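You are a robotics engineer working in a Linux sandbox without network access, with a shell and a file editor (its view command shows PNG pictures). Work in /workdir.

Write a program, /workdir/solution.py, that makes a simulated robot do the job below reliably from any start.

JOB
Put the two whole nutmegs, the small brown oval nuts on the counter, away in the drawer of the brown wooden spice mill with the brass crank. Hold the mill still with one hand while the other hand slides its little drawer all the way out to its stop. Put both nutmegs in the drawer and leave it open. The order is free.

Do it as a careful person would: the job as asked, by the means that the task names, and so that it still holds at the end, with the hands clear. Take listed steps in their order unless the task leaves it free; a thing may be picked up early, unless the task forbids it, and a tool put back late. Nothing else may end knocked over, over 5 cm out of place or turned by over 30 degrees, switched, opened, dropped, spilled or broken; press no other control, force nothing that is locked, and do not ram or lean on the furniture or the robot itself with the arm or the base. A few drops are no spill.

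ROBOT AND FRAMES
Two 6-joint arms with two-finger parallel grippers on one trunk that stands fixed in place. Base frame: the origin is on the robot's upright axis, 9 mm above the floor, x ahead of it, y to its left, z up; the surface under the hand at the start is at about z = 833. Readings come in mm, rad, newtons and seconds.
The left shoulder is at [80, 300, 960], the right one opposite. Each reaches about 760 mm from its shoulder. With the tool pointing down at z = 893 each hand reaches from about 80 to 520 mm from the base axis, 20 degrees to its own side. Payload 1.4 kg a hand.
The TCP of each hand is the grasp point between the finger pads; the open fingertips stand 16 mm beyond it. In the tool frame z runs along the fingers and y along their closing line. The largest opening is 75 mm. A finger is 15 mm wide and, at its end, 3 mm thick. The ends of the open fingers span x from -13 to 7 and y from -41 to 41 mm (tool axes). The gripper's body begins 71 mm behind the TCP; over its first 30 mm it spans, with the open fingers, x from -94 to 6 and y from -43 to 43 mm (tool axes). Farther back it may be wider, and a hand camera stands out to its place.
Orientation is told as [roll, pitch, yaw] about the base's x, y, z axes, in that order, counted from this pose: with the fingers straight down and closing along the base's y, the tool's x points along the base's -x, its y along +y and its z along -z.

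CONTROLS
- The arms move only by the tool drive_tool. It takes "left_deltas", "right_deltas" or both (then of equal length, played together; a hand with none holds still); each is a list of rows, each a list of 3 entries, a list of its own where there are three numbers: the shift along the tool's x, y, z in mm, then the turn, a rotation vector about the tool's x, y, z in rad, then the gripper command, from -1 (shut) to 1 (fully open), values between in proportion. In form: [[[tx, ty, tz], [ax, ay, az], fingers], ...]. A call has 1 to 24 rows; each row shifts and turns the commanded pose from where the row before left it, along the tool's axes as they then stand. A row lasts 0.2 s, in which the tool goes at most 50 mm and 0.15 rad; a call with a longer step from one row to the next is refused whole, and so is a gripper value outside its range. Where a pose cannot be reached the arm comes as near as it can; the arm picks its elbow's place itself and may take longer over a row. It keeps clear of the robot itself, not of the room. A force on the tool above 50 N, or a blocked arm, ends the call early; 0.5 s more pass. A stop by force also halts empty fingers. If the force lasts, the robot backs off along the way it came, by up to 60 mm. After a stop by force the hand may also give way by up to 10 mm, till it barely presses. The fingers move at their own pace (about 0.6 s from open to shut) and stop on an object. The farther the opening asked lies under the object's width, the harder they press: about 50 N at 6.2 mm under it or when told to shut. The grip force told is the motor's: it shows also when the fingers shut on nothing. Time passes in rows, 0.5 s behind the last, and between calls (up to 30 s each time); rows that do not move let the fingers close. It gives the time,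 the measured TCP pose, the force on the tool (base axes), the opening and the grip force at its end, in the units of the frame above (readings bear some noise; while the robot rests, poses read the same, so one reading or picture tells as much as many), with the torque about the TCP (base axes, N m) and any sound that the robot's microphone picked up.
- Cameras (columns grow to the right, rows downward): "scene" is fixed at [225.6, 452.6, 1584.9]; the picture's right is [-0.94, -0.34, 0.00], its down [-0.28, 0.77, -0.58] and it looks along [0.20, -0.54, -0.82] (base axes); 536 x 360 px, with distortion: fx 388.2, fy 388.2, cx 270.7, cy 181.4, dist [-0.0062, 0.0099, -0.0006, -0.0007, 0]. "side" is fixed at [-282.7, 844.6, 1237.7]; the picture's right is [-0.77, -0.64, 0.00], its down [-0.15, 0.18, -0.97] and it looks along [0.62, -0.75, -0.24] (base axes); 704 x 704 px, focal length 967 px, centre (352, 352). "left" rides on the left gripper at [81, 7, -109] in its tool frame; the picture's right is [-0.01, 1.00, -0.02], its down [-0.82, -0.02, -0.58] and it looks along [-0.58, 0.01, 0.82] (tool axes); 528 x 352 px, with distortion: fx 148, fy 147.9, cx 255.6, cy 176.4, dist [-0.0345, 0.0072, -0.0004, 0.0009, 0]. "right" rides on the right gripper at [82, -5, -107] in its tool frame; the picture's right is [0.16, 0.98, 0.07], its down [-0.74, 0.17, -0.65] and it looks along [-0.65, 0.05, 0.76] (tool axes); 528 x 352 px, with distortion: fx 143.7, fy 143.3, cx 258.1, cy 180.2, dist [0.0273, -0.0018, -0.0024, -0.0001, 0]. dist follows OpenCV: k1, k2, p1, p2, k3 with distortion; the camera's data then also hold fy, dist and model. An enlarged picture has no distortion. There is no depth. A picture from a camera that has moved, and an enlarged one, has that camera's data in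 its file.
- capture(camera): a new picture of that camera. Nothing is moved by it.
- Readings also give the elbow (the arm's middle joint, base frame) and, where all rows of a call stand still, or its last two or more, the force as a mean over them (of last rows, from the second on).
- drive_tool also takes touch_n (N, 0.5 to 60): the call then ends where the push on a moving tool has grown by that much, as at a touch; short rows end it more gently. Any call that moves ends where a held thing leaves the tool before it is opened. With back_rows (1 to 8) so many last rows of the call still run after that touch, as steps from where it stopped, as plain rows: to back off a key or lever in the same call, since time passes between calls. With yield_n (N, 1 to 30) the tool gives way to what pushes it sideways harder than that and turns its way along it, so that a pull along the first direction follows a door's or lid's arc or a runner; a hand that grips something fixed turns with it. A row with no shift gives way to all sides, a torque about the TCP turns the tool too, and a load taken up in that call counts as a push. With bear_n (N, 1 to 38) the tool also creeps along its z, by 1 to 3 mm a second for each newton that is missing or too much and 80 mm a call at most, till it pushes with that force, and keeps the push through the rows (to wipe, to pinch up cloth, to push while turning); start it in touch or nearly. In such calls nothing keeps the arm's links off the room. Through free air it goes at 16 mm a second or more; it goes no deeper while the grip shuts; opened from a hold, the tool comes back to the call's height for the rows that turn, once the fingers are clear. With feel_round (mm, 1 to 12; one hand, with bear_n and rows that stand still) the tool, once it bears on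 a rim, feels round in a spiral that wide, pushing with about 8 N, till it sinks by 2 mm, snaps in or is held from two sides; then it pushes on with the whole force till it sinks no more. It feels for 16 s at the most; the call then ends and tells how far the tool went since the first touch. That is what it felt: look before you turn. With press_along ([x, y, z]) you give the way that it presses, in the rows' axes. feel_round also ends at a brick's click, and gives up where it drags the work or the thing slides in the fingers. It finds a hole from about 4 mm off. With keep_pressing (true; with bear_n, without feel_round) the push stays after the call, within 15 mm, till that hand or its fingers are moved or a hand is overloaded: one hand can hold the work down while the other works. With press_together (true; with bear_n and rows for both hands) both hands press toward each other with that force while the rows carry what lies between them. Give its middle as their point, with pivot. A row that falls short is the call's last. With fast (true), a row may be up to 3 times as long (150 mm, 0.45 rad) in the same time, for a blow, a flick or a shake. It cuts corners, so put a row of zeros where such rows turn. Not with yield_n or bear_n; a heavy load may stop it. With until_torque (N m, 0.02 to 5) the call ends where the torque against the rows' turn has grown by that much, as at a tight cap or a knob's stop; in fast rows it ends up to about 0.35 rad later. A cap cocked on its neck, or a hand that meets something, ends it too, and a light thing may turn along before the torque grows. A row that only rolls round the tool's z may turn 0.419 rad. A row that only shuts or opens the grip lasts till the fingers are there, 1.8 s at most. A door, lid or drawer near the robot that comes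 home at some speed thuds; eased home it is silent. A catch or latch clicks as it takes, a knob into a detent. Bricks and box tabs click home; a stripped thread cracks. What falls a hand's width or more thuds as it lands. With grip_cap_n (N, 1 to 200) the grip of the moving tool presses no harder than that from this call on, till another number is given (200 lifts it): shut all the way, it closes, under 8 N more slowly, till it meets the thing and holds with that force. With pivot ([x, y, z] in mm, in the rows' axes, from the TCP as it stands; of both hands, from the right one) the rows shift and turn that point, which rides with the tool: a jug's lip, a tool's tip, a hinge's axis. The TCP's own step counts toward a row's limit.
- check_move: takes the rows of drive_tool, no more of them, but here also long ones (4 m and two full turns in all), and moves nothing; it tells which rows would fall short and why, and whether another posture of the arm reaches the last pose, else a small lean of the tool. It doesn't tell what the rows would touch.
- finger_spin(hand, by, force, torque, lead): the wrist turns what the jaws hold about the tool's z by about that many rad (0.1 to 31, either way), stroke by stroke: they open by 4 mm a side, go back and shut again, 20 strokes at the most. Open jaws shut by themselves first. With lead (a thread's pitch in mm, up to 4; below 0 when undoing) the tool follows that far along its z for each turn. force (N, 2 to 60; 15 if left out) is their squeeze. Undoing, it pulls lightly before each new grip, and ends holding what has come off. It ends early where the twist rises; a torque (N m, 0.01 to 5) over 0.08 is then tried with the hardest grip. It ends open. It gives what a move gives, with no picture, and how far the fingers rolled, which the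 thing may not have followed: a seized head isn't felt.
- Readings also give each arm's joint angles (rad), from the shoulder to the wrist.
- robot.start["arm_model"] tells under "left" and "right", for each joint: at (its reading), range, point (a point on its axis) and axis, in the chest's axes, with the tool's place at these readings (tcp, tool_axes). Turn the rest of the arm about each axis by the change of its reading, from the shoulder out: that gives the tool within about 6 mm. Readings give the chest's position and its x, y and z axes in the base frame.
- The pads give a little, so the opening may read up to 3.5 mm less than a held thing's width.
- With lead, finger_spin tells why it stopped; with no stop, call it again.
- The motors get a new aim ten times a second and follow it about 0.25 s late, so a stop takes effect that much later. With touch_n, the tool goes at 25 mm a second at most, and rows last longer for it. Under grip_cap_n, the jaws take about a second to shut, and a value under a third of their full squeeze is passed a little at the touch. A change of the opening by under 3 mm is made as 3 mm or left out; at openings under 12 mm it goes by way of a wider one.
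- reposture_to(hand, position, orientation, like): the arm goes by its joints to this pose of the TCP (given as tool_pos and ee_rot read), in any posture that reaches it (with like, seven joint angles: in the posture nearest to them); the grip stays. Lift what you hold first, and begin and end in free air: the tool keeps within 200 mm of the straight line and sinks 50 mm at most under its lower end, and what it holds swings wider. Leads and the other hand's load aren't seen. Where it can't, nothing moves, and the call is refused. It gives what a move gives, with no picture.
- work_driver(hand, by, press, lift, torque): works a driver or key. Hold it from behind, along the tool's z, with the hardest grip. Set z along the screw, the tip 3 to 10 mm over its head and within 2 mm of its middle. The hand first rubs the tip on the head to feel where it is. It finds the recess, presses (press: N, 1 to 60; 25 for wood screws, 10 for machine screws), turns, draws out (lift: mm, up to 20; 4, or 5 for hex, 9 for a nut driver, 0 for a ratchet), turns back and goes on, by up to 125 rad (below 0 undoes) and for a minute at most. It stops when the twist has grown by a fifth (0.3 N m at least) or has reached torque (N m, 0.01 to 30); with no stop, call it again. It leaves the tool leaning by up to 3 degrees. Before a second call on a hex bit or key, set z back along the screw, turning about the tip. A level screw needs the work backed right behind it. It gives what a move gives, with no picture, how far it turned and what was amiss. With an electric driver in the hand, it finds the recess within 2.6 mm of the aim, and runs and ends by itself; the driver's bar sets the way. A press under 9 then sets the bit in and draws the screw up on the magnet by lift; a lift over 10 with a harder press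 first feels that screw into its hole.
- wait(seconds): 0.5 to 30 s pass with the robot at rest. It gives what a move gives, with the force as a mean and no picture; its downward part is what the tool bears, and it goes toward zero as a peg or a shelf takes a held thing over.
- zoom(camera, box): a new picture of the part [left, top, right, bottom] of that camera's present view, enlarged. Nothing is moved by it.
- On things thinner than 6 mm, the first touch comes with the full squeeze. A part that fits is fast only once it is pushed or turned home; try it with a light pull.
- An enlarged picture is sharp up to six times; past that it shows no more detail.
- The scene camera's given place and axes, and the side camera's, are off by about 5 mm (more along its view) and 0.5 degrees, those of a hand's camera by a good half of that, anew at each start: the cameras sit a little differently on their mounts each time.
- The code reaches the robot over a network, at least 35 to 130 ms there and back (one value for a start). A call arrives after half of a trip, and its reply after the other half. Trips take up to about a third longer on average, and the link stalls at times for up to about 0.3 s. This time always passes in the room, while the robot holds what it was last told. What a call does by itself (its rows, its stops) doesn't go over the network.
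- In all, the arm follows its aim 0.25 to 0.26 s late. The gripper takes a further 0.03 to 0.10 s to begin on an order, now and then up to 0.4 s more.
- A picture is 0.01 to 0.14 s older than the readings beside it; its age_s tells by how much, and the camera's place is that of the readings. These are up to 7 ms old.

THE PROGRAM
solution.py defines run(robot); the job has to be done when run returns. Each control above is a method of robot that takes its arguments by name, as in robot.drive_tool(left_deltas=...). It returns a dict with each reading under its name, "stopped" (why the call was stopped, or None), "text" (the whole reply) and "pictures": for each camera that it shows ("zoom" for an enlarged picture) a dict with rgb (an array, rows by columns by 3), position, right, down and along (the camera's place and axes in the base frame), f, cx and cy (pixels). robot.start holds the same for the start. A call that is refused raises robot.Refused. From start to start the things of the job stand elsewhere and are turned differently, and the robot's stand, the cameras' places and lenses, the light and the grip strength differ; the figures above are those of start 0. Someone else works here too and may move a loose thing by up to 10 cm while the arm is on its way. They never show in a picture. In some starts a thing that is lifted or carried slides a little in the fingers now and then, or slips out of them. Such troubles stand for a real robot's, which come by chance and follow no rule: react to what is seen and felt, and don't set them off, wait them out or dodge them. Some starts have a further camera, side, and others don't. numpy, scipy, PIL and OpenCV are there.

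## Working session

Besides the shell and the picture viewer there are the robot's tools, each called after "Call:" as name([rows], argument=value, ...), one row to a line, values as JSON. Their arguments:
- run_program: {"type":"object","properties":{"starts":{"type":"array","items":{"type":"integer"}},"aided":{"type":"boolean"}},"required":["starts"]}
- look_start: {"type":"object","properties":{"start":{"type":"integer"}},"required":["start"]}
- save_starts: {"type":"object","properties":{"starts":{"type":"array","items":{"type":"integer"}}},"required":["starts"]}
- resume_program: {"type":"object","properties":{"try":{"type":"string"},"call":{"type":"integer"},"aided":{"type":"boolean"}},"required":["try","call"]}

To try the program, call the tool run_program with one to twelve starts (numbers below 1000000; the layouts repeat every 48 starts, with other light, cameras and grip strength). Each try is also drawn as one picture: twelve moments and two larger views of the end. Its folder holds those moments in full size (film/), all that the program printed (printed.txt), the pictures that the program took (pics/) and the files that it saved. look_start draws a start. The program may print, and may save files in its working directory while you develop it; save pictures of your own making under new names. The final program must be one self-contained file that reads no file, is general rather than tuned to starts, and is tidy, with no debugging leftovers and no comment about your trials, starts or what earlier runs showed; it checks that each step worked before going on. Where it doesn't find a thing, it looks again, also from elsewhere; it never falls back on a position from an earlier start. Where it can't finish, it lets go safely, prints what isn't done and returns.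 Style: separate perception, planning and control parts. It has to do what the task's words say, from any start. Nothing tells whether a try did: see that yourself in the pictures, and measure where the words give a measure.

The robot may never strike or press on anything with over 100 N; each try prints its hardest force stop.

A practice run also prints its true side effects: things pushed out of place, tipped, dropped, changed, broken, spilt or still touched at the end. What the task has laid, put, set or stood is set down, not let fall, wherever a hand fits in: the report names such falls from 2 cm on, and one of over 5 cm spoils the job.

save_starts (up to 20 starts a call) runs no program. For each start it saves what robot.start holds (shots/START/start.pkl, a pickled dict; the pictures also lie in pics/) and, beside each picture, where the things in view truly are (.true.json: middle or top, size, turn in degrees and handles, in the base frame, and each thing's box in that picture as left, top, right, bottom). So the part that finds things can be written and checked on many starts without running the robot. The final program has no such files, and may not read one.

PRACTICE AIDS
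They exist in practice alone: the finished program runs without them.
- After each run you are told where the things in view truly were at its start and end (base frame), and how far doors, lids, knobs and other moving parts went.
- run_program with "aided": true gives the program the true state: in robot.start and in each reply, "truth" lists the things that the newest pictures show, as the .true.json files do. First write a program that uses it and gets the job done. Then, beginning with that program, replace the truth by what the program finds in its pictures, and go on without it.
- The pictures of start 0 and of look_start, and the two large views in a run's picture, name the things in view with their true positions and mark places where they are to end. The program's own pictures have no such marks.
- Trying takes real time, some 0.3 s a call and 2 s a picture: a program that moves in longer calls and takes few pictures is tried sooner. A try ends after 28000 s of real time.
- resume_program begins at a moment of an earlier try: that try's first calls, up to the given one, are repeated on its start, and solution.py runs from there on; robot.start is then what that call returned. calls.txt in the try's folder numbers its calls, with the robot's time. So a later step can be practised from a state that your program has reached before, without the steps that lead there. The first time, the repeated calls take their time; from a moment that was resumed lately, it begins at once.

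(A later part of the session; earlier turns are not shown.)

```bash
cd /workdir; mkdir -p dev; cat > dev/common.py <<'E'
import pickle, json, glob, os, numpy as np, cv2
def load(s):
    d=pickle.load(open(f'/workdir/shots/{s}/start.pkl','rb'))
    t=json.load(open(f'/workdir/shots/{s}/pics/000_scene.true.json'))['things']
    return d,t
def starts():
    return sorted(int(os.path.basename(p)) for p in glob.glob('/workdir/shots/*'))
def sheet(ims,cols,path):
    h=max(i.shape[0] for i in ims); w=max(i.shape[1] for i in ims)
    rows=(len(ims)+cols-1)//cols
    S=np.zeros((rows*h,cols*w,3),np.uint8)
    for k,i in enumerate(ims):
        S[(k//cols)*h:(k//cols)*h+i.shape[0],(k%cols)*w:(k%cols)*w+i.shape[1]]=i
    cv2.imwrite(path,S[...,::-1])
def label(im,s):
    im=np.ascontiguousarray(im).copy()
    cv2.putText(im,str(s),(4,16),cv2.FONT_HERSHEY_SIMPLEX,0.5,(0,0,0),3); cv2.putText(im,str(s),(4,16),cv2.FONT_HERSHEY_SIMPLEX,0.5,(255,255,0),1)
    return im
E
cat > dev/a.py <<'E'
from common import *
for s in starts():
    d,t=load(s)
    print('==',s, 'scene',d['pictures']['scene']['position'],d['pictures']['scene']['f'],d['pictures']['scene']['rgb'].shape, 'L',d['left_tool_pos'],'R',d['right_tool_pos'], d['chest position'])
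    for o in t:
        if 'mill' in o['name'] or 'nutmeg' in o['name']:
            print('  ',{k:v for k,v in o.items() if k not in('box','moves','tilt')})
    print('   others:',[(o['name'],[int(x) for x in o.get('centre',[0,0])[:2]]) for o in t if not('mill' in o['name'] or 'nutmeg' in o['name'] or 'drawer' in o['name'] or 'door' in o['name'])])
ims=[label(load(s)[0]['pictures']['scene']['rgb'],s) for s in starts()]
sheet(ims[:9],3,'/workdir/pics/sc1.png');sheet(ims[9:20],3,'/workdir/pics/sc2.png')
E
cd dev; python3 a.py
```

```text
== 0 scene [ 225.6  452.6 1584.9] 388.2 (360, 536, 3) L [397.6, 298.9, 886.2] R [397.3, -297.5, 884.1] [-0.1, 0.1, 960.1]
   {'name': 'spice mill', 'centre': [495.0, -110.0, 903.0], 'size': [120.0, 120.0, 142.0], 'yaw': 164.0, 'foot_top_z': [833.0, 974.0]}
   {'name': 'spice mill drawer', 'centre': [501.0, -92.0, 858.0], 'handles': [[516.0, -40.0, 863.0]], 'axis': [0.28, 0.96, 0.0], 'now': 0.0, 'shut_open': [0.0, 64.0]}
   {'name': 'nutmeg', 'centre': [544.0, 32.0, 842.0], 'size': [23.0, 18.0, 18.0], 'yaw': -157.0, 'foot_top_z': [833.0, 851.0]}
   {'name': 'spice mill drawer', 'top': [497.0, -105.0, 849.0], 'size': [68.0, 74.0], 'yaw': 164.0}
   {'name': 'nutmeg', 'centre': [487.0, 114.0, 842.0], 'size': [23.0, 18.0, 18.0], 'yaw': 153.0, 'foot_top_z': [833.0, 851.0]}
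   {'name': 'spice mill crank', 'centre': [451.0, -97.0, 996.0], 'handles': [[433.0, -92.0, 1007.0]], 'axis': [0.0, 0.0, 1.0], 'pivot': [495.0, -110.0, 975.0], 'now': 0.0, 'shut_open': [0.0, 360.0]}
   others: [('bag of nuts', [500, 463]), ('bottle of fabric softener', [588, 230]), ('bottle of sesame oil', [630, -258]), ('strawberry', [556, -548]), ('strawberry', [542, -592]), ('strawberry', [604, -548]), ('berry dish', [587, -571]), ('strawberry', [584, -595])]
== 1 scene [ 111.4 -703.6 1913.5] 484.0 (360, 536, 3) L [307.0, 297.8, 885.4] R [305.5, -302.2, 884.5] [-0.0, 0.2, 960.1]
   {'name': 'spice mill', 'centre': [555.0, -78.0, 950.0], 'size': [125.0, 125.0, 148.0], 'yaw': -83.0, 'foot_top_z': [876.0, 1025.0]}
   {'name': 'spice mill drawer', 'centre': [535.0, -80.0, 903.0], 'handles': [[479.0, -87.0, 908.0]], 'axis': [-0.99, -0.12, 0.0], 'now': 0.0, 'shut_open': [0.0, 67.0]}
   {'name': 'nutmeg', 'centre': [633.0, 220.0, 886.0], 'size': [24.0, 19.0, 19.0], 'yaw': -28.0, 'foot_top_z': [876.0, 896.0]}
   {'name': 'spice mill drawer', 'top': [549.0, -78.0, 894.0], 'size': [71.0, 77.0], 'yaw': -83.0}
   {'name': 'nutmeg', 'centre': [544.0, 229.0, 886.0], 'size': [24.0, 19.0, 19.0], 'yaw': 72.0, 'foot_top_z': [876.0, 896.0]}
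   {'name': 'spice mill crank', 'centre': [561.0, -125.0, 1047.0], 'handles': [[563.0, -145.0, 1058.0]], 'axis': [0.0, 0.0, 1.0], 'pivot': [555.0, -78.0, 1026.0], 'now': 0.0, 'shut_open': [0.0, 360.0]}
   others: [('jar of cinnamon', [533, 109]), ('strawberry', [612, -384]), ('strawberry', [628, -338]), ('strawberry', [655, -389]), ('berry dish', [659, -364]), ('slice of bread', [508, -621]), ('strawberry', [678, -340]), ('strawberry', [699, -385])]
== 2 scene [  97.1  330.3 1655.5] 465.1 (360, 536, 3) L [398.0, 300.5, 887.2] R [399.4, -300.8, 885.7] [-0.1, 0.3, 960.2]
   {'name': 'spice mill', 'centre': [517.0, -65.0, 935.0], 'size': [123.0, 123.0, 145.0], 'yaw': 164.0, 'foot_top_z': [863.0, 1008.0]}
   {'name': 'spice mill drawer', 'centre': [523.0, -46.0, 889.0], 'handles': [[537.0, 7.0, 894.0]], 'axis': [0.27, 0.96, 0.0], 'now': 0.0, 'shut_open': [0.0, 66.0]}
   {'name': 'nutmeg', 'centre': [586.0, 168.0, 872.0], 'size': [24.0, 18.0, 19.0], 'yaw': -65.0, 'foot_top_z': [863.0, 882.0]}
   {'name': 'spice mill drawer', 'top': [519.0, -60.0, 880.0], 'size': [70.0, 76.0], 'yaw': 164.0}
   {'name': 'nutmeg', 'centre': [469.0, 84.0, 872.0], 'size': [24.0, 18.0, 19.0], 'yaw': -95.0, 'foot_top_z': [863.0, 882.0]}
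   {'name': 'spice mill crank', 'centre': [472.0, -53.0, 1031.0], 'handles': [[454.0, -47.0, 1041.0]], 'axis': [0.0, 0.0, 1.0], 'pivot': [517.0, -65.0, 1009.0], 'now': 0.0, 'shut_open': [0.0, 360.0]}
   others: [('bag of nuts', [564, 540]), ('strawberry', [652, -494]), ('strawberry', [639, -540]), ('berry dish', [684, -517]), ('strawberry', [701, -493]), ('strawberry', [681, -542]), ('strawberry', [725, -535]), ('salt bottle', [375, 724])]
== 3 scene [ -80.  1011.6 2233.4] 479.2 (360, 536, 3) L [153.4, 548.5, 1032.8] R [398.3, -299.9, 884.7] [0.1, -0.2, 960.0]
   {'name': 'spice mill', 'centre': [384.0, 638.0, 1055.0], 'size': [139.0, 139.0, 164.0], 'yaw': 83.0, 'foot_top_z': [973.0, 1137.0]}
   {'name': 'spice mill drawer', 'centre': [406.0, 636.0, 1003.0], 'handles': [[468.0, 628.0, 1008.0]], 'axis': [0.99, -0.12, 0.0], 'now': 0.0, 'shut_open': [0.0, 75.0]}
   {'name': 'nutmeg', 'centre': [273.0, 847.0, 984.0], 'size': [27.0, 21.0, 21.0], 'yaw': 59.0, 'foot_top_z': [973.0, 995.0]}
   {'name': 'nutmeg', 'centre': [144.0, 639.0, 984.0], 'size': [27.0, 21.0, 21.0], 'yaw': 102.0, 'foot_top_z': [973.0, 995.0]}
   {'name': 'spice mill crank', 'centre': [391.0, 691.0, 1163.0], 'handles': [[393.0, 712.0, 1175.0]], 'axis': [0.0, 0.0, 1.0], 'pivot': [384.0, 638.0, 1138.0], 'now': 0.0, 'shut_open': [0.0, 360.0]}
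   others: [('box of bandages', [93, 778])]
== 4 scene [ 166.6   87.1 2106.7] 469.8 (360, 536, 3) L [397.8, 301.2, 885.5] R [393.1, -302.6, 884.5] [-0.0, -0.1, 960.2]
   {'name': 'spice mill', 'centre': [582.0, -93.0, 927.0], 'size': [123.0, 123.0, 146.0], 'yaw': 45.0, 'foot_top_z': [854.0, 1000.0]}
   {'name': 'nutmeg', 'centre': [648.0, 62.0, 864.0], 'size': [24.0, 18.0, 19.0], 'yaw': 148.0, 'foot_top_z': [854.0, 873.0]}
   {'name': 'spice mill drawer', 'top': [586.0, -97.0, 871.0], 'size': [70.0, 76.0], 'yaw': 45.0}
   {'name': 'nutmeg', 'centre': [558.0, 45.0, 864.0], 'size': [24.0, 18.0, 19.0], 'yaw': 107.0, 'foot_top_z': [854.0, 873.0]}
   {'name': 'spice mill crank', 'centre': [615.0, -60.0, 1022.0], 'handles': [[628.0, -46.0, 1033.0]], 'axis': [0.0, 0.0, 1.0], 'pivot': [582.0, -93.0, 1001.0], 'now': 0.0, 'shut_open': [0.0, 360.0]}
   others: [('strawberry', [550, -494]), ('strawberry', [533, -539]), ('bag of nuts', [531, 545]), ('strawberry', [599, -497]), ('berry dish', [580, -520]), ('strawberry', [576, -544]), ('strawberry', [620, -541]), ('bottle of stain remover', [735, 223]), ('blender speed dial', [742, -382])]
== 5 scene [ 144.8  512.4 1647.2] 357.1 (360, 536, 3) L [305.9, 300.6, 885.2] R [397.7, -300.8, 884.7] [-0.1, -0.1, 960.0]
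   {'name': 'spice mill', 'centre': [555.0, -105.0, 1024.0], 'size': [135.0, 135.0, 160.0], 'yaw': -43.0, 'foot_top_z': [944.0, 1103.0]}
   {'name': 'spice mill drawer', 'centre': [541.0, -121.0, 973.0], 'handles': [[500.0, -165.0, 978.0]], 'axis': [-0.68, -0.74, 0.0], 'now': 0.0, 'shut_open': [0.0, 73.0]}
   {'name': 'nutmeg', 'centre': [632.0, 253.0, 954.0], 'size': [26.0, 20.0, 21.0], 'yaw': -176.0, 'foot_top_z': [944.0, 964.0]}
   {'name': 'spice mill drawer', 'top': [551.0, -110.0, 962.0], 'size': [77.0, 83.0], 'yaw': -43.0}
   {'name': 'nutmeg', 'centre': [592.0, 158.0, 954.0], 'size': [26.0, 20.0, 21.0], 'yaw': 10.0, 'foot_top_z': [944.0, 964.0]}
   {'name': 'spice mill crank', 'centre': [593.0, -140.0, 1128.0], 'handles': [[609.0, -154.0, 1140.0]], 'axis': [0.0, 0.0, 1.0], 'pivot': [555.0, -105.0, 1104.0], 'now': 0.0, 'shut_open': [0.0, 360.0]}
   others: [('can of soup', [614, -410]), ('strawberry', [781, -436]), ('strawberry', [768, -487])]
== 6 scene [1059.  -379.8 1540.3] 469.8 (360, 536, 3) L [243.6, 464.3, 1033.7] R [397.7, -302.6, 884.7] [0.0, 0.1, 960.0]
   {'name': 'spice mill', 'centre': [460.0, 305.0, 1052.0], 'size': [139.0, 139.0, 164.0], 'yaw': 135.0, 'foot_top_z': [970.0, 1135.0]}
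   {'name': 'spice mill drawer', 'centre': [476.0, 320.0, 1000.0], 'handles': [[520.0, 365.0, 1005.0]], 'axis': [0.71, 0.71, 0.0], 'now': 0.0, 'shut_open': [0.0, 75.0]}
   {'name': 'nutmeg', 'centre': [551.0, 463.0, 981.0], 'size': [27.0, 21.0, 21.0], 'yaw': 62.0, 'foot_top_z': [970.0, 992.0]}
   {'name': 'nutmeg', 'centre': [488.0, 566.0, 981.0], 'size': [27.0, 21.0, 21.0], 'yaw': 148.0, 'foot_top_z': [970.0, 992.0]}
   {'name': 'spice mill crank', 'centre': [423.0, 342.0, 1160.0], 'handles': [[407.0, 358.0, 1172.0]], 'axis': [0.0, 0.0, 1.0], 'pivot': [460.0, 305.0, 1136.0], 'now': 0.0, 'shut_open': [0.0, 360.0]}
   others: [('bag of nuts', [129, 862])]
== 7 scene [ 152.7  588.4 1979. ] 484.0 (360, 536, 3) L [396.4, 300.1, 885.3] R [380.1, -406.6, 885.3] [0.2, 0.0, 960.1]
   {'name': 'spice mill', 'centre': [463.0, -188.0, 927.0], 'size': [121.0, 121.0, 144.0], 'yaw': -96.0, 'foot_top_z': [855.0, 999.0]}
   {'name': 'spice mill drawer', 'centre': [444.0, -186.0, 881.0], 'handles': [[390.0, -181.0, 886.0]], 'axis': [-0.99, 0.1, 0.0], 'now': 0.0, 'shut_open': [0.0, 65.0]}
   {'name': 'nutmeg', 'centre': [512.0, 45.0, 864.0], 'size': [24.0, 18.0, 19.0], 'yaw': 3.0, 'foot_top_z': [855.0, 873.0]}
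   {'name': 'spice mill drawer', 'top': [458.0, -188.0, 872.0], 'size': [69.0, 75.0], 'yaw': -96.0}
   {'name': 'nutmeg', 'centre': [602.0, 37.0, 864.0], 'size': [24.0, 18.0, 19.0], 'yaw': 134.0, 'foot_top_z': [855.0, 873.0]}
   {'name': 'spice mill crank', 'centre': [458.0, -234.0, 1021.0], 'handles': [[456.0, -253.0, 1031.0]], 'axis': [0.0, 0.0, 1.0], 'pivot': [463.0, -188.0, 1000.0], 'now': 0.0, 'shut_open': [0.0, 360.0]}
   others: [('bottle of lemon juice', [620, 189]), ('strawberry', [630, -488]), ('bag of nuts', [525, 534]), ('strawberry', [618, -533]), ('berry dish', [662, -510]), ('strawberry', [660, -535]), ('strawberry', [679, -486]), ('strawberry', [703, -527])]
== 8 scene [ 423.1 -866.5 1805.8] 474.5 (360, 536, 3) L [306.3, 299.3, 884.7] R [305.6, -303.0, 884.2] [-0.1, -0.2, 959.9]
   {'name': 'spice mill', 'centre': [510.0, -202.0, 952.0], 'size': [125.0, 125.0, 148.0], 'yaw': 74.0, 'foot_top_z': [878.0, 1025.0]}
   {'name': 'spice mill drawer', 'centre': [529.0, -207.0, 905.0], 'handles': [[583.0, -222.0, 910.0]], 'axis': [0.96, -0.27, 0.0], 'now': 0.0, 'shut_open': [0.0, 67.0]}
   {'name': 'nutmeg', 'centre': [639.0, 10.0, 887.0], 'size': [24.0, 19.0, 19.0], 'yaw': 153.0, 'foot_top_z': [878.0, 897.0]}
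   {'name': 'spice mill drawer', 'top': [516.0, -203.0, 895.0], 'size': [71.0, 77.0], 'yaw': 74.0}
   {'name': 'nutmeg', 'centre': [436.0, 85.0, 887.0], 'size': [24.0, 19.0, 19.0], 'yaw': -1.0, 'foot_top_z': [878.0, 897.0]}
   {'name': 'spice mill crank', 'centre': [523.0, -156.0, 1048.0], 'handles': [[528.0, -137.0, 1059.0]], 'axis': [0.0, 0.0, 1.0], 'pivot': [510.0, -202.0, 1026.0], 'now': 0.0, 'shut_open': [0.0, 360.0]}
   others: [('bag of nuts', [531, 539]), ('mug', [595, 161]), ('strawberry', [602, -512]), ('strawberry', [587, -559]), ('berry dish', [634, -537]), ('strawberry', [651, -512]), ('strawberry', [630, -562]), ('olive oil bottle', [203, 705])]
== 9 scene [ -373.3 -1228.4  1803.7] 465.1 (360, 536, 3) L [306.4, 301.8, 1032.7] R [80.5, -563.6, 1035.0] [0.1, 0.1, 960.0]
   {'name': 'spice mill', 'centre': [296.0, -609.0, 1025.0], 'size': [134.0, 134.0, 159.0], 'yaw': -5.0, 'foot_top_z': [945.0, 1104.0]}
   {'name': 'spice mill drawer', 'centre': [294.0, -631.0, 974.0], 'handles': [[289.0, -691.0, 979.0]], 'axis': [-0.08, -1.0, 0.0], 'now': 0.0, 'shut_open': [0.0, 72.0]}
   {'name': 'nutmeg', 'centre': [611.0, -541.0, 955.0], 'size': [26.0, 20.0, 21.0], 'yaw': -41.0, 'foot_top_z': [945.0, 966.0]}
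   {'name': 'nutmeg', 'centre': [557.0, -366.0, 955.0], 'size': [26.0, 20.0, 21.0], 'yaw': 43.0, 'foot_top_z': [945.0, 966.0]}
   {'name': 'spice mill crank', 'centre': [347.0, -614.0, 1129.0], 'handles': [[368.0, -615.0, 1140.0]], 'axis': [0.0, 0.0, 1.0], 'pivot': [296.0, -609.0, 1105.0], 'now': 0.0, 'shut_open': [0.0, 360.0]}
   others: [('jar of apricot jam', [95, -749]), ('strawberry', [78, -874]), ('strawberry', [29, -892]), ('berry dish', [78, -917]), ('strawberry', [110, -916]), ('strawberry', [54, -931]), ('strawberry', [88, -965]), ('blender speed dial', [307, -955])]
== 10 scene [  305.5 -1093.   1707.2] 484.0 (360, 536, 3) L [298.7, 244.3, 1033.9] R [236.5, -464.2, 1034.1] [0.0, -0.0, 960.2]
   {'name': 'spice mill', 'centre': [403.0, -232.0, 965.0], 'size': [126.0, 126.0, 150.0], 'yaw': 92.0, 'foot_top_z': [890.0, 1040.0]}
   {'name': 'spice mill drawer', 'centre': [423.0, -232.0, 917.0], 'handles': [[480.0, -230.0, 922.0]], 'axis': [1.0, 0.03, 0.0], 'now': 0.0, 'shut_open': [0.0, 68.0]}
   {'name': 'nutmeg', 'centre': [581.0, 71.0, 900.0], 'size': [25.0, 19.0, 19.0], 'yaw': 118.0, 'foot_top_z': [890.0, 910.0]}
   {'name': 'spice mill drawer', 'top': [409.0, -232.0, 908.0], 'size': [72.0, 78.0], 'yaw': 92.0}
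   {'name': 'nutmeg', 'centre': [412.0, 66.0, 900.0], 'size': [25.0, 19.0, 19.0], 'yaw': 51.0, 'foot_top_z': [890.0, 910.0]}
   {'name': 'spice mill crank', 'centre': [402.0, -184.0, 1063.0], 'handles': [[401.0, -164.0, 1074.0]], 'axis': [0.0, 0.0, 1.0], 'pivot': [403.0, -232.0, 1041.0], 'now': 0.0, 'shut_open': [0.0, 360.0]}
   others: [('can of stout', [391, -464]), ('strawberry', [559, -564]), ('strawberry', [575, -517]), ('can of sliced peaches', [660, 241]), ('bag of nuts', [535, 552]), ('strawberry', [603, -568]), ('berry dish', [607, -543]), ('strawberry', [625, -518]), ('slice of bread', [459, -805])]
== 11 scene [  193.6 -1064.4  1564.8] 469.8 (360, 536, 3) L [397.7, 299.8, 884.5] R [495.4, -298.1, 1036.5] [0.2, -0.1, 960.1]
   {'name': 'spice mill', 'centre': [333.0, -549.0, 1057.0], 'size': [139.0, 139.0, 165.0], 'yaw': 82.0, 'foot_top_z': [975.0, 1140.0]}
   {'name': 'spice mill drawer', 'centre': [354.0, -552.0, 1005.0], 'handles': [[417.0, -560.0, 1010.0]], 'axis': [0.99, -0.13, 0.0], 'now': 0.0, 'shut_open': [0.0, 75.0]}
   {'name': 'nutmeg', 'centre': [601.0, -454.0, 986.0], 'size': [27.0, 21.0, 21.0], 'yaw': -115.0, 'foot_top_z': [975.0, 996.0]}
   {'name': 'nutmeg', 'centre': [524.0, -307.0, 986.0], 'size': [27.0, 21.0, 21.0], 'yaw': 16.0, 'foot_top_z': [975.0, 996.0]}
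   {'name': 'spice mill crank', 'centre': [340.0, -496.0, 1165.0], 'handles': [[343.0, -475.0, 1177.0]], 'axis': [0.0, 0.0, 1.0], 'pivot': [333.0, -549.0, 1141.0], 'now': 0.0, 'shut_open': [0.0, 360.0]}
   others: [('jar of plum jam', [746, -342]), ('olive oil bottle', [727, 345]), ('clay dish', [768, -646])]
== 12 scene [ 477.2 -563.7 1679. ] 465.1 (360, 536, 3) L [237.9, 461.7, 1034.1] R [397.7, -301.0, 884.4] [0.0, 0.1, 960.0]
   {'name': 'spice mill', 'centre': [580.0, 272.0, 1030.0], 'size': [135.0, 135.0, 160.0], 'yaw': -24.0, 'foot_top_z': [950.0, 1110.0]}
   {'name': 'spice mill drawer', 'centre': [572.0, 253.0, 979.0], 'handles': [[547.0, 197.0, 984.0]], 'axis': [-0.4, -0.92, 0.0], 'now': 0.0, 'shut_open': [0.0, 73.0]}
   {'name': 'nutmeg', 'centre': [477.0, 432.0, 960.0], 'size': [26.0, 20.0, 21.0], 'yaw': -60.0, 'foot_top_z': [950.0, 970.0]}
   {'name': 'nutmeg', 'centre': [489.0, 502.0, 960.0], 'size': [26.0, 20.0, 21.0], 'yaw': 79.0, 'foot_top_z': [950.0, 970.0]}
   others: [('green mug', [347, 675]), ('bag of nuts', [82, 876])]
== 13 scene [ 395.6 -832.7 1643.7] 469.8 (360, 536, 3) L [308.6, 299.3, 1032.9] R [237.1, -460.3, 1033.1] [0.1, -0.3, 960.0]
   {'name': 'spice mill', 'centre': [478.0, -299.0, 1061.0], 'size': [139.0, 139.0, 165.0], 'yaw': 79.0, 'foot_top_z': [979.0, 1144.0]}
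   {'name': 'spice mill drawer', 'centre': [500.0, -304.0, 1009.0], 'handles': [[561.0, -316.0, 1014.0]], 'axis': [0.98, -0.2, 0.0], 'now': 0.0, 'shut_open': [0.0, 75.0]}
   {'name': 'nutmeg', 'centre': [581.0, 80.0, 990.0], 'size': [27.0, 21.0, 21.0], 'yaw': 157.0, 'foot_top_z': [979.0, 1000.0]}
   {'name': 'nutmeg', 'centre': [599.0, 47.0, 990.0], 'size': [27.0, 21.0, 21.0], 'yaw': -176.0, 'foot_top_z': [979.0, 1000.0]}
   {'name': 'spice mill crank', 'centre': [489.0, -247.0, 1169.0], 'handles': [[493.0, -226.0, 1181.0]], 'axis': [0.0, 0.0, 1.0], 'pivot': [478.0, -299.0, 1145.0], 'now': 0.0, 'shut_open': [0.0, 360.0]}
   others: [('strawberry', [618, -655]), ('strawberry', [595, -704])]
== 14 scene [-580.5 -104.1 1683.8] 436.8 (360, 536, 3) L [398.1, 298.0, 884.6] R [396.0, -302.6, 884.0] [-0.1, 0.0, 959.9]
   {'name': 'spice mill', 'centre': [300.0, 711.0, 1061.0], 'size': [138.0, 138.0, 163.0], 'yaw': 14.0, 'foot_top_z': [979.0, 1143.0]}
   {'name': 'spice mill drawer', 'centre': [305.0, 690.0, 1009.0], 'handles': [[320.0, 630.0, 1014.0]], 'axis': [0.24, -0.97, 0.0], 'now': 0.0, 'shut_open': [0.0, 74.0]}
   {'name': 'nutmeg', 'centre': [48.0, 649.0, 990.0], 'size': [27.0, 21.0, 21.0], 'yaw': -110.0, 'foot_top_z': [979.0, 1000.0]}
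   {'name': 'nutmeg', 'centre': [175.0, 738.0, 990.0], 'size': [27.0, 21.0, 21.0], 'yaw': -66.0, 'foot_top_z': [979.0, 1000.0]}
   others: []
== 15 scene [ 293.8 -908.  1781.5] 493.7 (360, 536, 3) L [306.1, 302.0, 884.6] R [306.5, -300.0, 884.4] [0.1, 0.1, 959.9]
   {'name': 'spice mill', 'centre': [586.0, -189.0, 956.0], 'size': [126.0, 126.0, 150.0], 'yaw': 60.0, 'foot_top_z': [881.0, 1030.0]}
   {'name': 'spice mill drawer', 'centre': [604.0, -199.0, 908.0], 'handles': [[653.0, -227.0, 913.0]], 'axis': [0.87, -0.49, 0.0], 'now': 0.0, 'shut_open': [0.0, 68.0]}
   {'name': 'nutmeg', 'centre': [573.0, 54.0, 890.0], 'size': [24.0, 19.0, 19.0], 'yaw': -152.0, 'foot_top_z': [881.0, 900.0]}
   {'name': 'nutmeg', 'centre': [420.0, 0.0, 890.0], 'size': [24.0, 19.0, 19.0], 'yaw': -32.0, 'foot_top_z': [881.0, 900.0]}
   {'name': 'spice mill crank', 'centre': [610.0, -147.0, 1053.0], 'handles': [[620.0, -130.0, 1064.0]], 'axis': [0.0, 0.0, 1.0], 'pivot': [586.0, -189.0, 1031.0], 'now': 0.0, 'shut_open': [0.0, 360.0]}
   others: [('strawberry', [582, -537]), ('bag of nuts', [587, 530]), ('strawberry', [564, -583]), ('berry dish', [613, -564]), ('strawberry', [632, -541]), ('strawberry', [608, -589]), ('olive oil bottle', [268, 722]), ('strawberry', [653, -586])]
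== 16 scene [ 251.9  496.2 1730.5] 479.2 (360, 536, 3) L [306.3, 301.4, 884.6] R [305.7, -300.2, 884.6] [0.2, 0.0, 960.0]
   {'name': 'spice mill', 'centre': [626.0, -137.0, 1031.0], 'size': [134.0, 134.0, 159.0], 'yaw': -138.0, 'foot_top_z': [952.0, 1111.0]}
   {'name': 'spice mill drawer', 'centre': [612.0, -121.0, 981.0], 'handles': [[571.0, -77.0, 986.0]], 'axis': [-0.67, 0.74, 0.0], 'now': 0.0, 'shut_open': [0.0, 72.0]}
   {'name': 'nutmeg', 'centre': [696.0, 136.0, 962.0], 'size': [26.0, 20.0, 21.0], 'yaw': -23.0, 'foot_top_z': [952.0, 973.0]}
   {'name': 'spice mill drawer', 'top': [622.0, -133.0, 970.0], 'size': [77.0, 83.0], 'yaw': -138.0}
   {'name': 'nutmeg', 'centre': [530.0, 64.0, 962.0], 'size': [26.0, 20.0, 21.0], 'yaw': -76.0, 'foot_top_z': [952.0, 973.0]}
   {'name': 'spice mill crank', 'centre': [588.0, -172.0, 1136.0], 'handles': [[573.0, -186.0, 1147.0]], 'axis': [0.0, 0.0, 1.0], 'pivot': [626.0, -137.0, 1112.0], 'now': 0.0, 'shut_open': [0.0, 360.0]}
   others: [('can of garden peas', [576, 201])]
== 17 scene [ 112.2  624.8 1929.6] 474.5 (360, 536, 3) L [299.3, 244.3, 892.1] R [299.7, -377.6, 889.6] [0.0, -0.0, 960.1]
   {'name': 'spice mill', 'centre': [451.0, -265.0, 963.0], 'size': [126.0, 126.0, 149.0], 'yaw': 128.0, 'foot_top_z': [889.0, 1038.0]}
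   {'name': 'spice mill drawer', 'centre': [467.0, -253.0, 916.0], 'handles': [[512.0, -218.0, 921.0]], 'axis': [0.79, 0.61, 0.0], 'now': 0.0, 'shut_open': [0.0, 68.0]}
   {'name': 'nutmeg', 'centre': [561.0, 125.0, 899.0], 'size': [24.0, 19.0, 19.0], 'yaw': -60.0, 'foot_top_z': [889.0, 908.0]}
   {'name': 'spice mill drawer', 'top': [456.0, -261.0, 906.0], 'size': [72.0, 77.0], 'yaw': 128.0}
   {'name': 'nutmeg', 'centre': [497.0, -15.0, 899.0], 'size': [24.0, 19.0, 19.0], 'yaw': 40.0, 'foot_top_z': [889.0, 908.0]}
   {'name': 'spice mill crank', 'centre': [422.0, -227.0, 1061.0], 'handles': [[410.0, -211.0, 1072.0]], 'axis': [0.0, 0.0, 1.0], 'pivot': [451.0, -265.0, 1039.0], 'now': 0.0, 'shut_open': [0.0, 360.0]}
   others: [('strawberry', [569, -557]), ('strawberry', [554, -604]), ('bag of nuts', [530, 505]), ('bottle of hot sauce', [649, 298]), ('berry dish', [601, -583]), ('strawberry', [620, -559]), ('strawberry', [597, -608]), ('strawberry', [642, -603])]
== 18 scene [ 665.6 -295.3 1899.6] 469.8 (360, 536, 3) L [300.2, 243.6, 868.3] R [395.6, -300.4, 884.2] [0.0, 0.2, 959.9]
   {'name': 'spice mill', 'centre': [527.0, 442.0, 1060.0], 'size': [140.0, 140.0, 166.0], 'yaw': -8.0, 'foot_top_z': [977.0, 1143.0]}
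   {'name': 'spice mill drawer', 'centre': [524.0, 421.0, 1007.0], 'handles': [[515.0, 358.0, 1013.0]], 'axis': [-0.14, -0.99, 0.0], 'now': 0.0, 'shut_open': [0.0, 75.0]}
   {'name': 'nutmeg', 'centre': [367.0, 742.0, 988.0], 'size': [27.0, 21.0, 22.0], 'yaw': 165.0, 'foot_top_z': [977.0, 999.0]}
   {'name': 'nutmeg', 'centre': [380.0, 589.0, 988.0], 'size': [27.0, 21.0, 22.0], 'yaw': 95.0, 'foot_top_z': [977.0, 999.0]}
   others: []
== 19 scene [   34.2 -1052.   1736.2] 479.2 (360, 536, 3) L [302.0, 300.3, 888.9] R [302.6, -300.1, 884.3] [0.2, 0.0, 960.1]
   {'name': 'spice mill', 'centre': [639.0, -360.0, 1045.0], 'size': [137.0, 137.0, 162.0], 'yaw': -141.0, 'foot_top_z': [964.0, 1125.0]}
   {'name': 'spice mill drawer', 'centre': [625.0, -344.0, 993.0], 'handles': [[586.0, -296.0, 998.0]], 'axis': [-0.63, 0.77, 0.0], 'now': 0.0, 'shut_open': [0.0, 74.0]}
   {'name': 'nutmeg', 'centre': [694.0, 9.0, 974.0], 'size': [27.0, 20.0, 21.0], 'yaw': 146.0, 'foot_top_z': [964.0, 985.0]}
   {'name': 'spice mill drawer', 'top': [635.0, -355.0, 983.0], 'size': [78.0, 84.0], 'yaw': -141.0}
   {'name': 'nutmeg', 'centre': [519.0, -148.0, 974.0], 'size': [27.0, 20.0, 21.0], 'yaw': 34.0, 'foot_top_z': [964.0, 985.0]}
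   {'name': 'spice mill crank', 'centre': [598.0, -393.0, 1150.0], 'handles': [[582.0, -407.0, 1162.0]], 'axis': [0.0, 0.0, 1.0], 'pivot': [639.0, -360.0, 1127.0], 'now': 0.0, 'shut_open': [0.0, 360.0]}
   others: [('olive oil bottle', [276, 600]), ('bag of nuts', [643, 433]), ('honey jar', [558, -28]), ('salt bottle', [428, 633]), ('lid', [558, -28]), ('box of cake mix', [699, 186])]
```

View /workdir/pics/sc1.png

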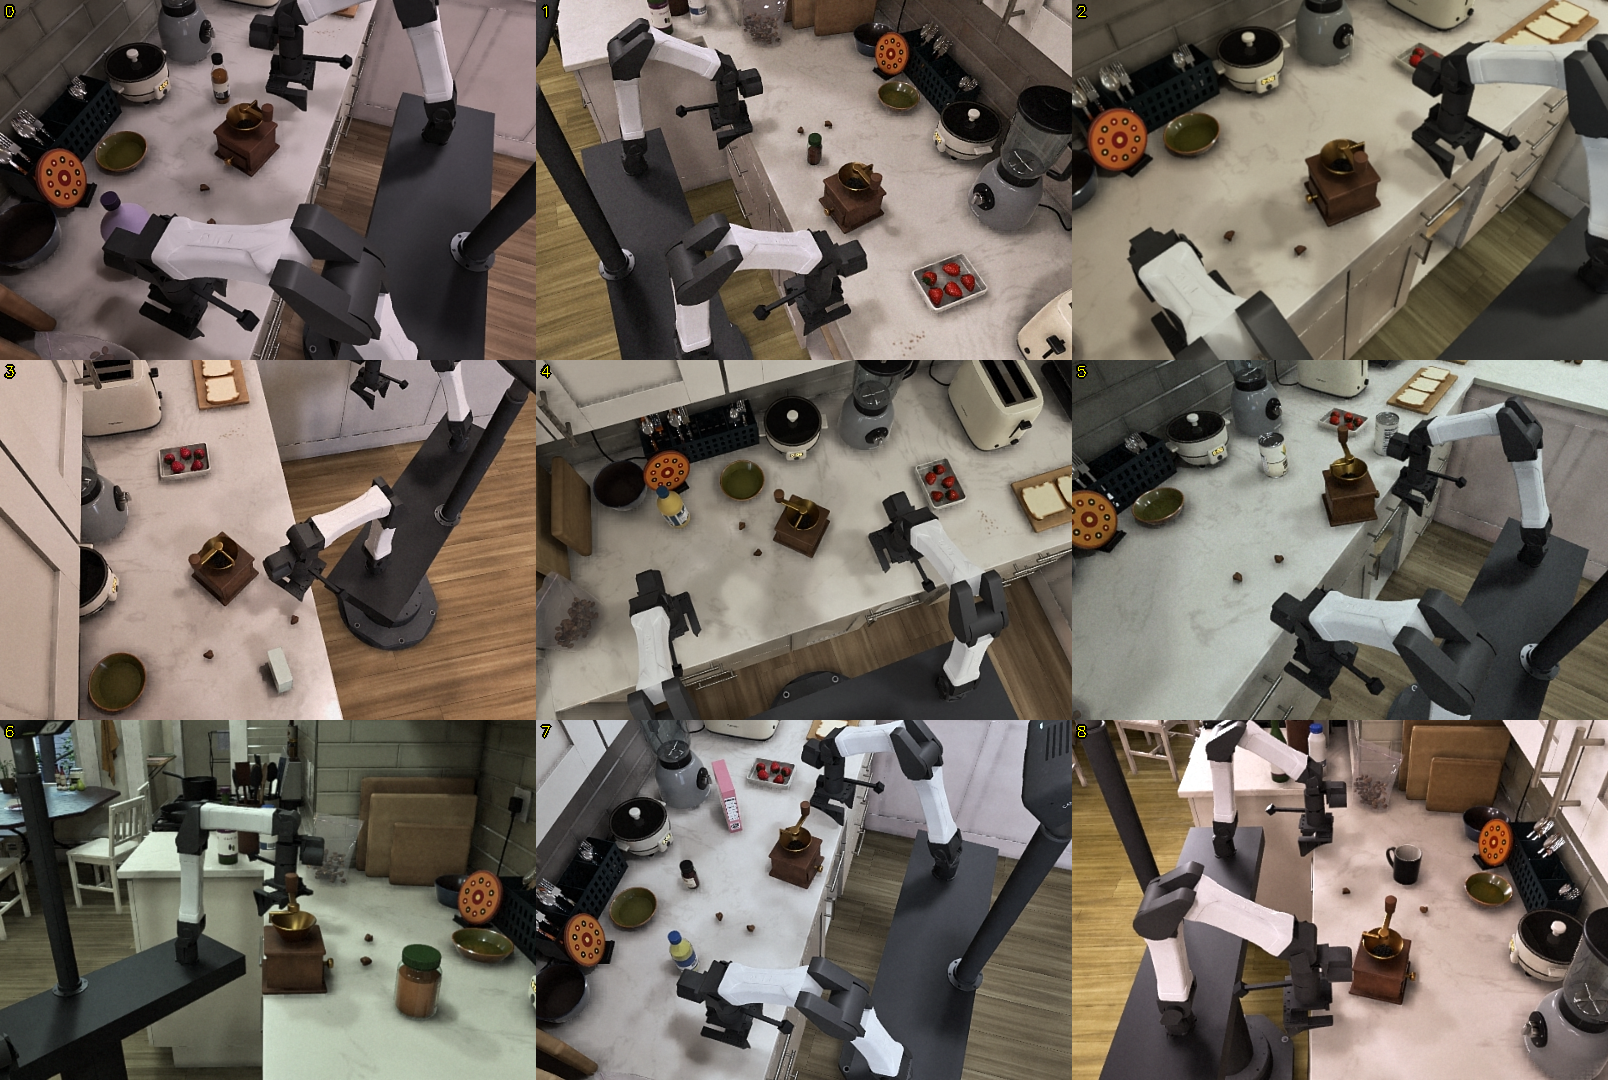

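View /workdir/pics/sc2.png

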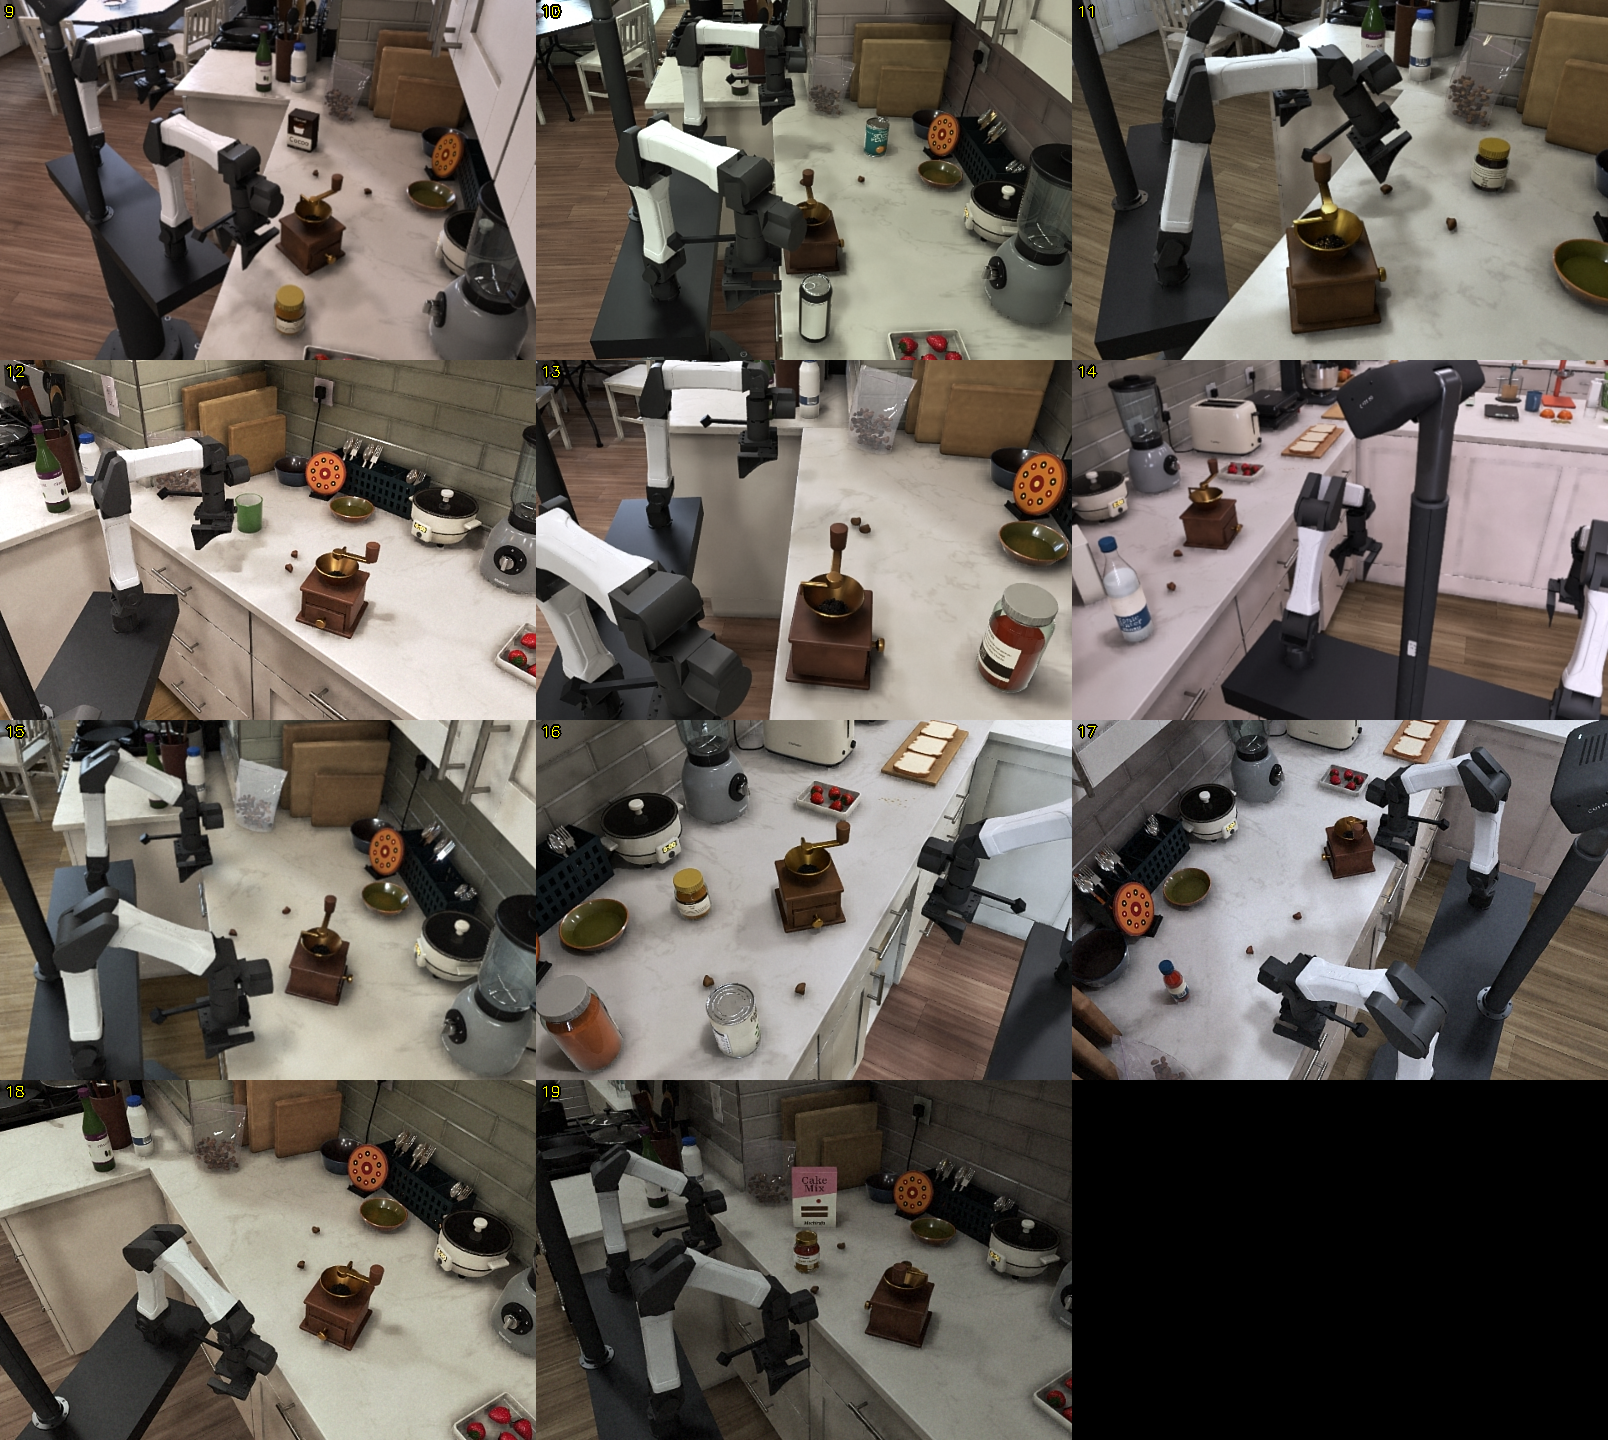

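Call:
save_starts(starts=[20,21,22,23,24,25,26,27,28,29,30,31,32,33,34,35,36,37,38,39])

```text
shots/20: start.pkl, pics/000_scene.true.json, pics/000_right.true.json, pics/000_left.true.json, pics/000_side.true.json
shots/21: start.pkl, pics/000_scene.true.json, pics/000_right.true.json, pics/000_left.true.json, pics/000_side.true.json
shots/22: start.pkl, pics/000_scene.true.json, pics/000_right.true.json, pics/000_left.true.json, pics/000_side.true.json
shots/23: start.pkl, pics/000_scene.true.json, pics/000_right.true.json, pics/000_left.true.json, pics/000_side.true.json
shots/24: start.pkl, pics/000_scene.true.json, pics/000_right.true.json, pics/000_left.true.json, pics/000_side.true.json
shots/25: start.pkl, pics/000_scene.true.json, pics/000_right.true.json, pics/000_left.true.json, pics/000_side.true.json
shots/26: start.pkl, pics/000_scene.true.json, pics/000_right.true.json, pics/000_left.true.json, pics/000_side.true.json
shots/27: start.pkl, pics/000_scene.true.json, pics/000_right.true.json, pics/000_left.true.json, pics/000_side.true.json
shots/28: start.pkl, pics/000_scene.true.json, pics/000_right.true.json, pics/000_left.true.json, pics/000_side.true.json
shots/29: start.pkl, pics/000_scene.true.json, pics/000_right.true.json, pics/000_left.true.json, pics/000_side.true.json
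shots/30: start.pkl, pics/000_scene.true.json, pics/000_right.true.json, pics/000_left.true.json, pics/000_side.true.json
shots/31: start.pkl, pics/000_scene.true.json, pics/000_right.true.json, pics/000_left.true.json, pics/000_side.true.json
shots/32: start.pkl, pics/000_scene.true.json, pics/000_right.true.json, pics/000_left.true.json, pics/000_side.true.json
shots/33: start.pkl, pics/000_scene.true.json, pics/000_right.true.json, pics/000_left.true.json, pics/000_side.true.json
shots/34: start.pkl, pics/000_scene.true.json, pics/000_right.true.json, pics/000_left.true.json, pics/000_side.true.json
shots/35: start.pkl, pics/000_scene.true.json, pics/000_right.true.json, pics/000_left.true.json, pics/000_side.true.json
shots/36: start.pkl, pics/000_scene.true.json, pics/000_right.true.json, pics/000_left.true.json, pics/000_side.true.json
shots/37: start.pkl, pics/000_scene.true.json, pics/000_right.true.json, pics/000_left.true.json, pics/000_side.true.json
shots/38: start.pkl, pics/000_scene.true.json, pics/000_right.true.json, pics/000_left.true.json, pics/000_side.true.json
shots/39: start.pkl, pics/000_scene.true.json, pics/000_right.true.json, pics/000_left.true.json, pics/000_side.true.json
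```

Call:
save_starts(starts=[40,41,42,43,44,45,46,47,48,49,50,51,62,96,99,110])

```text
shots/40: start.pkl, pics/000_scene.true.json, pics/000_right.true.json, pics/000_left.true.json, pics/000_side.true.json
shots/41: start.pkl, pics/000_scene.true.json, pics/000_right.true.json, pics/000_left.true.json, pics/000_side.true.json
shots/42: start.pkl, pics/000_scene.true.json, pics/000_right.true.json, pics/000_left.true.json, pics/000_side.true.json
shots/43: start.pkl, pics/000_scene.true.json, pics/000_right.true.json, pics/000_left.true.json, pics/000_side.true.json
shots/44: start.pkl, pics/000_scene.true.json, pics/000_right.true.json, pics/000_left.true.json, pics/000_side.true.json
shots/45: start.pkl, pics/000_scene.true.json, pics/000_right.true.json, pics/000_left.true.json, pics/000_side.true.json
shots/46: start.pkl, pics/000_scene.true.json, pics/000_right.true.json, pics/000_left.true.json, pics/000_side.true.json
shots/47: start.pkl, pics/000_scene.true.json, pics/000_right.true.json, pics/000_left.true.json, pics/000_side.true.json
shots/48: start.pkl, pics/000_scene.true.json, pics/000_right.true.json, pics/000_left.true.json, pics/000_side.true.json
shots/49: start.pkl, pics/000_scene.true.json, pics/000_right.true.json, pics/000_left.true.json, pics/000_side.true.json
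shots/50: start.pkl, pics/000_scene.true.json, pics/000_right.true.json, pics/000_left.true.json, pics/000_side.true.json
shots/51: start.pkl, pics/000_scene.true.json, pics/000_right.true.json, pics/000_left.true.json, pics/000_side.true.json
shots/62: start.pkl, pics/000_scene.true.json, pics/000_right.true.json, pics/000_left.true.json, pics/000_side.true.json
shots/96: start.pkl, pics/000_scene.true.json, pics/000_right.true.json, pics/000_left.true.json, pics/000_side.true.json
shots/99: start.pkl, pics/000_scene.true.json, pics/000_right.true.json, pics/000_left.true.json, pics/000_side.true.json
shots/110: start.pkl, pics/000_scene.true.json, pics/000_right.true.json, pics/000_left.true.json, pics/000_side.true.json
```

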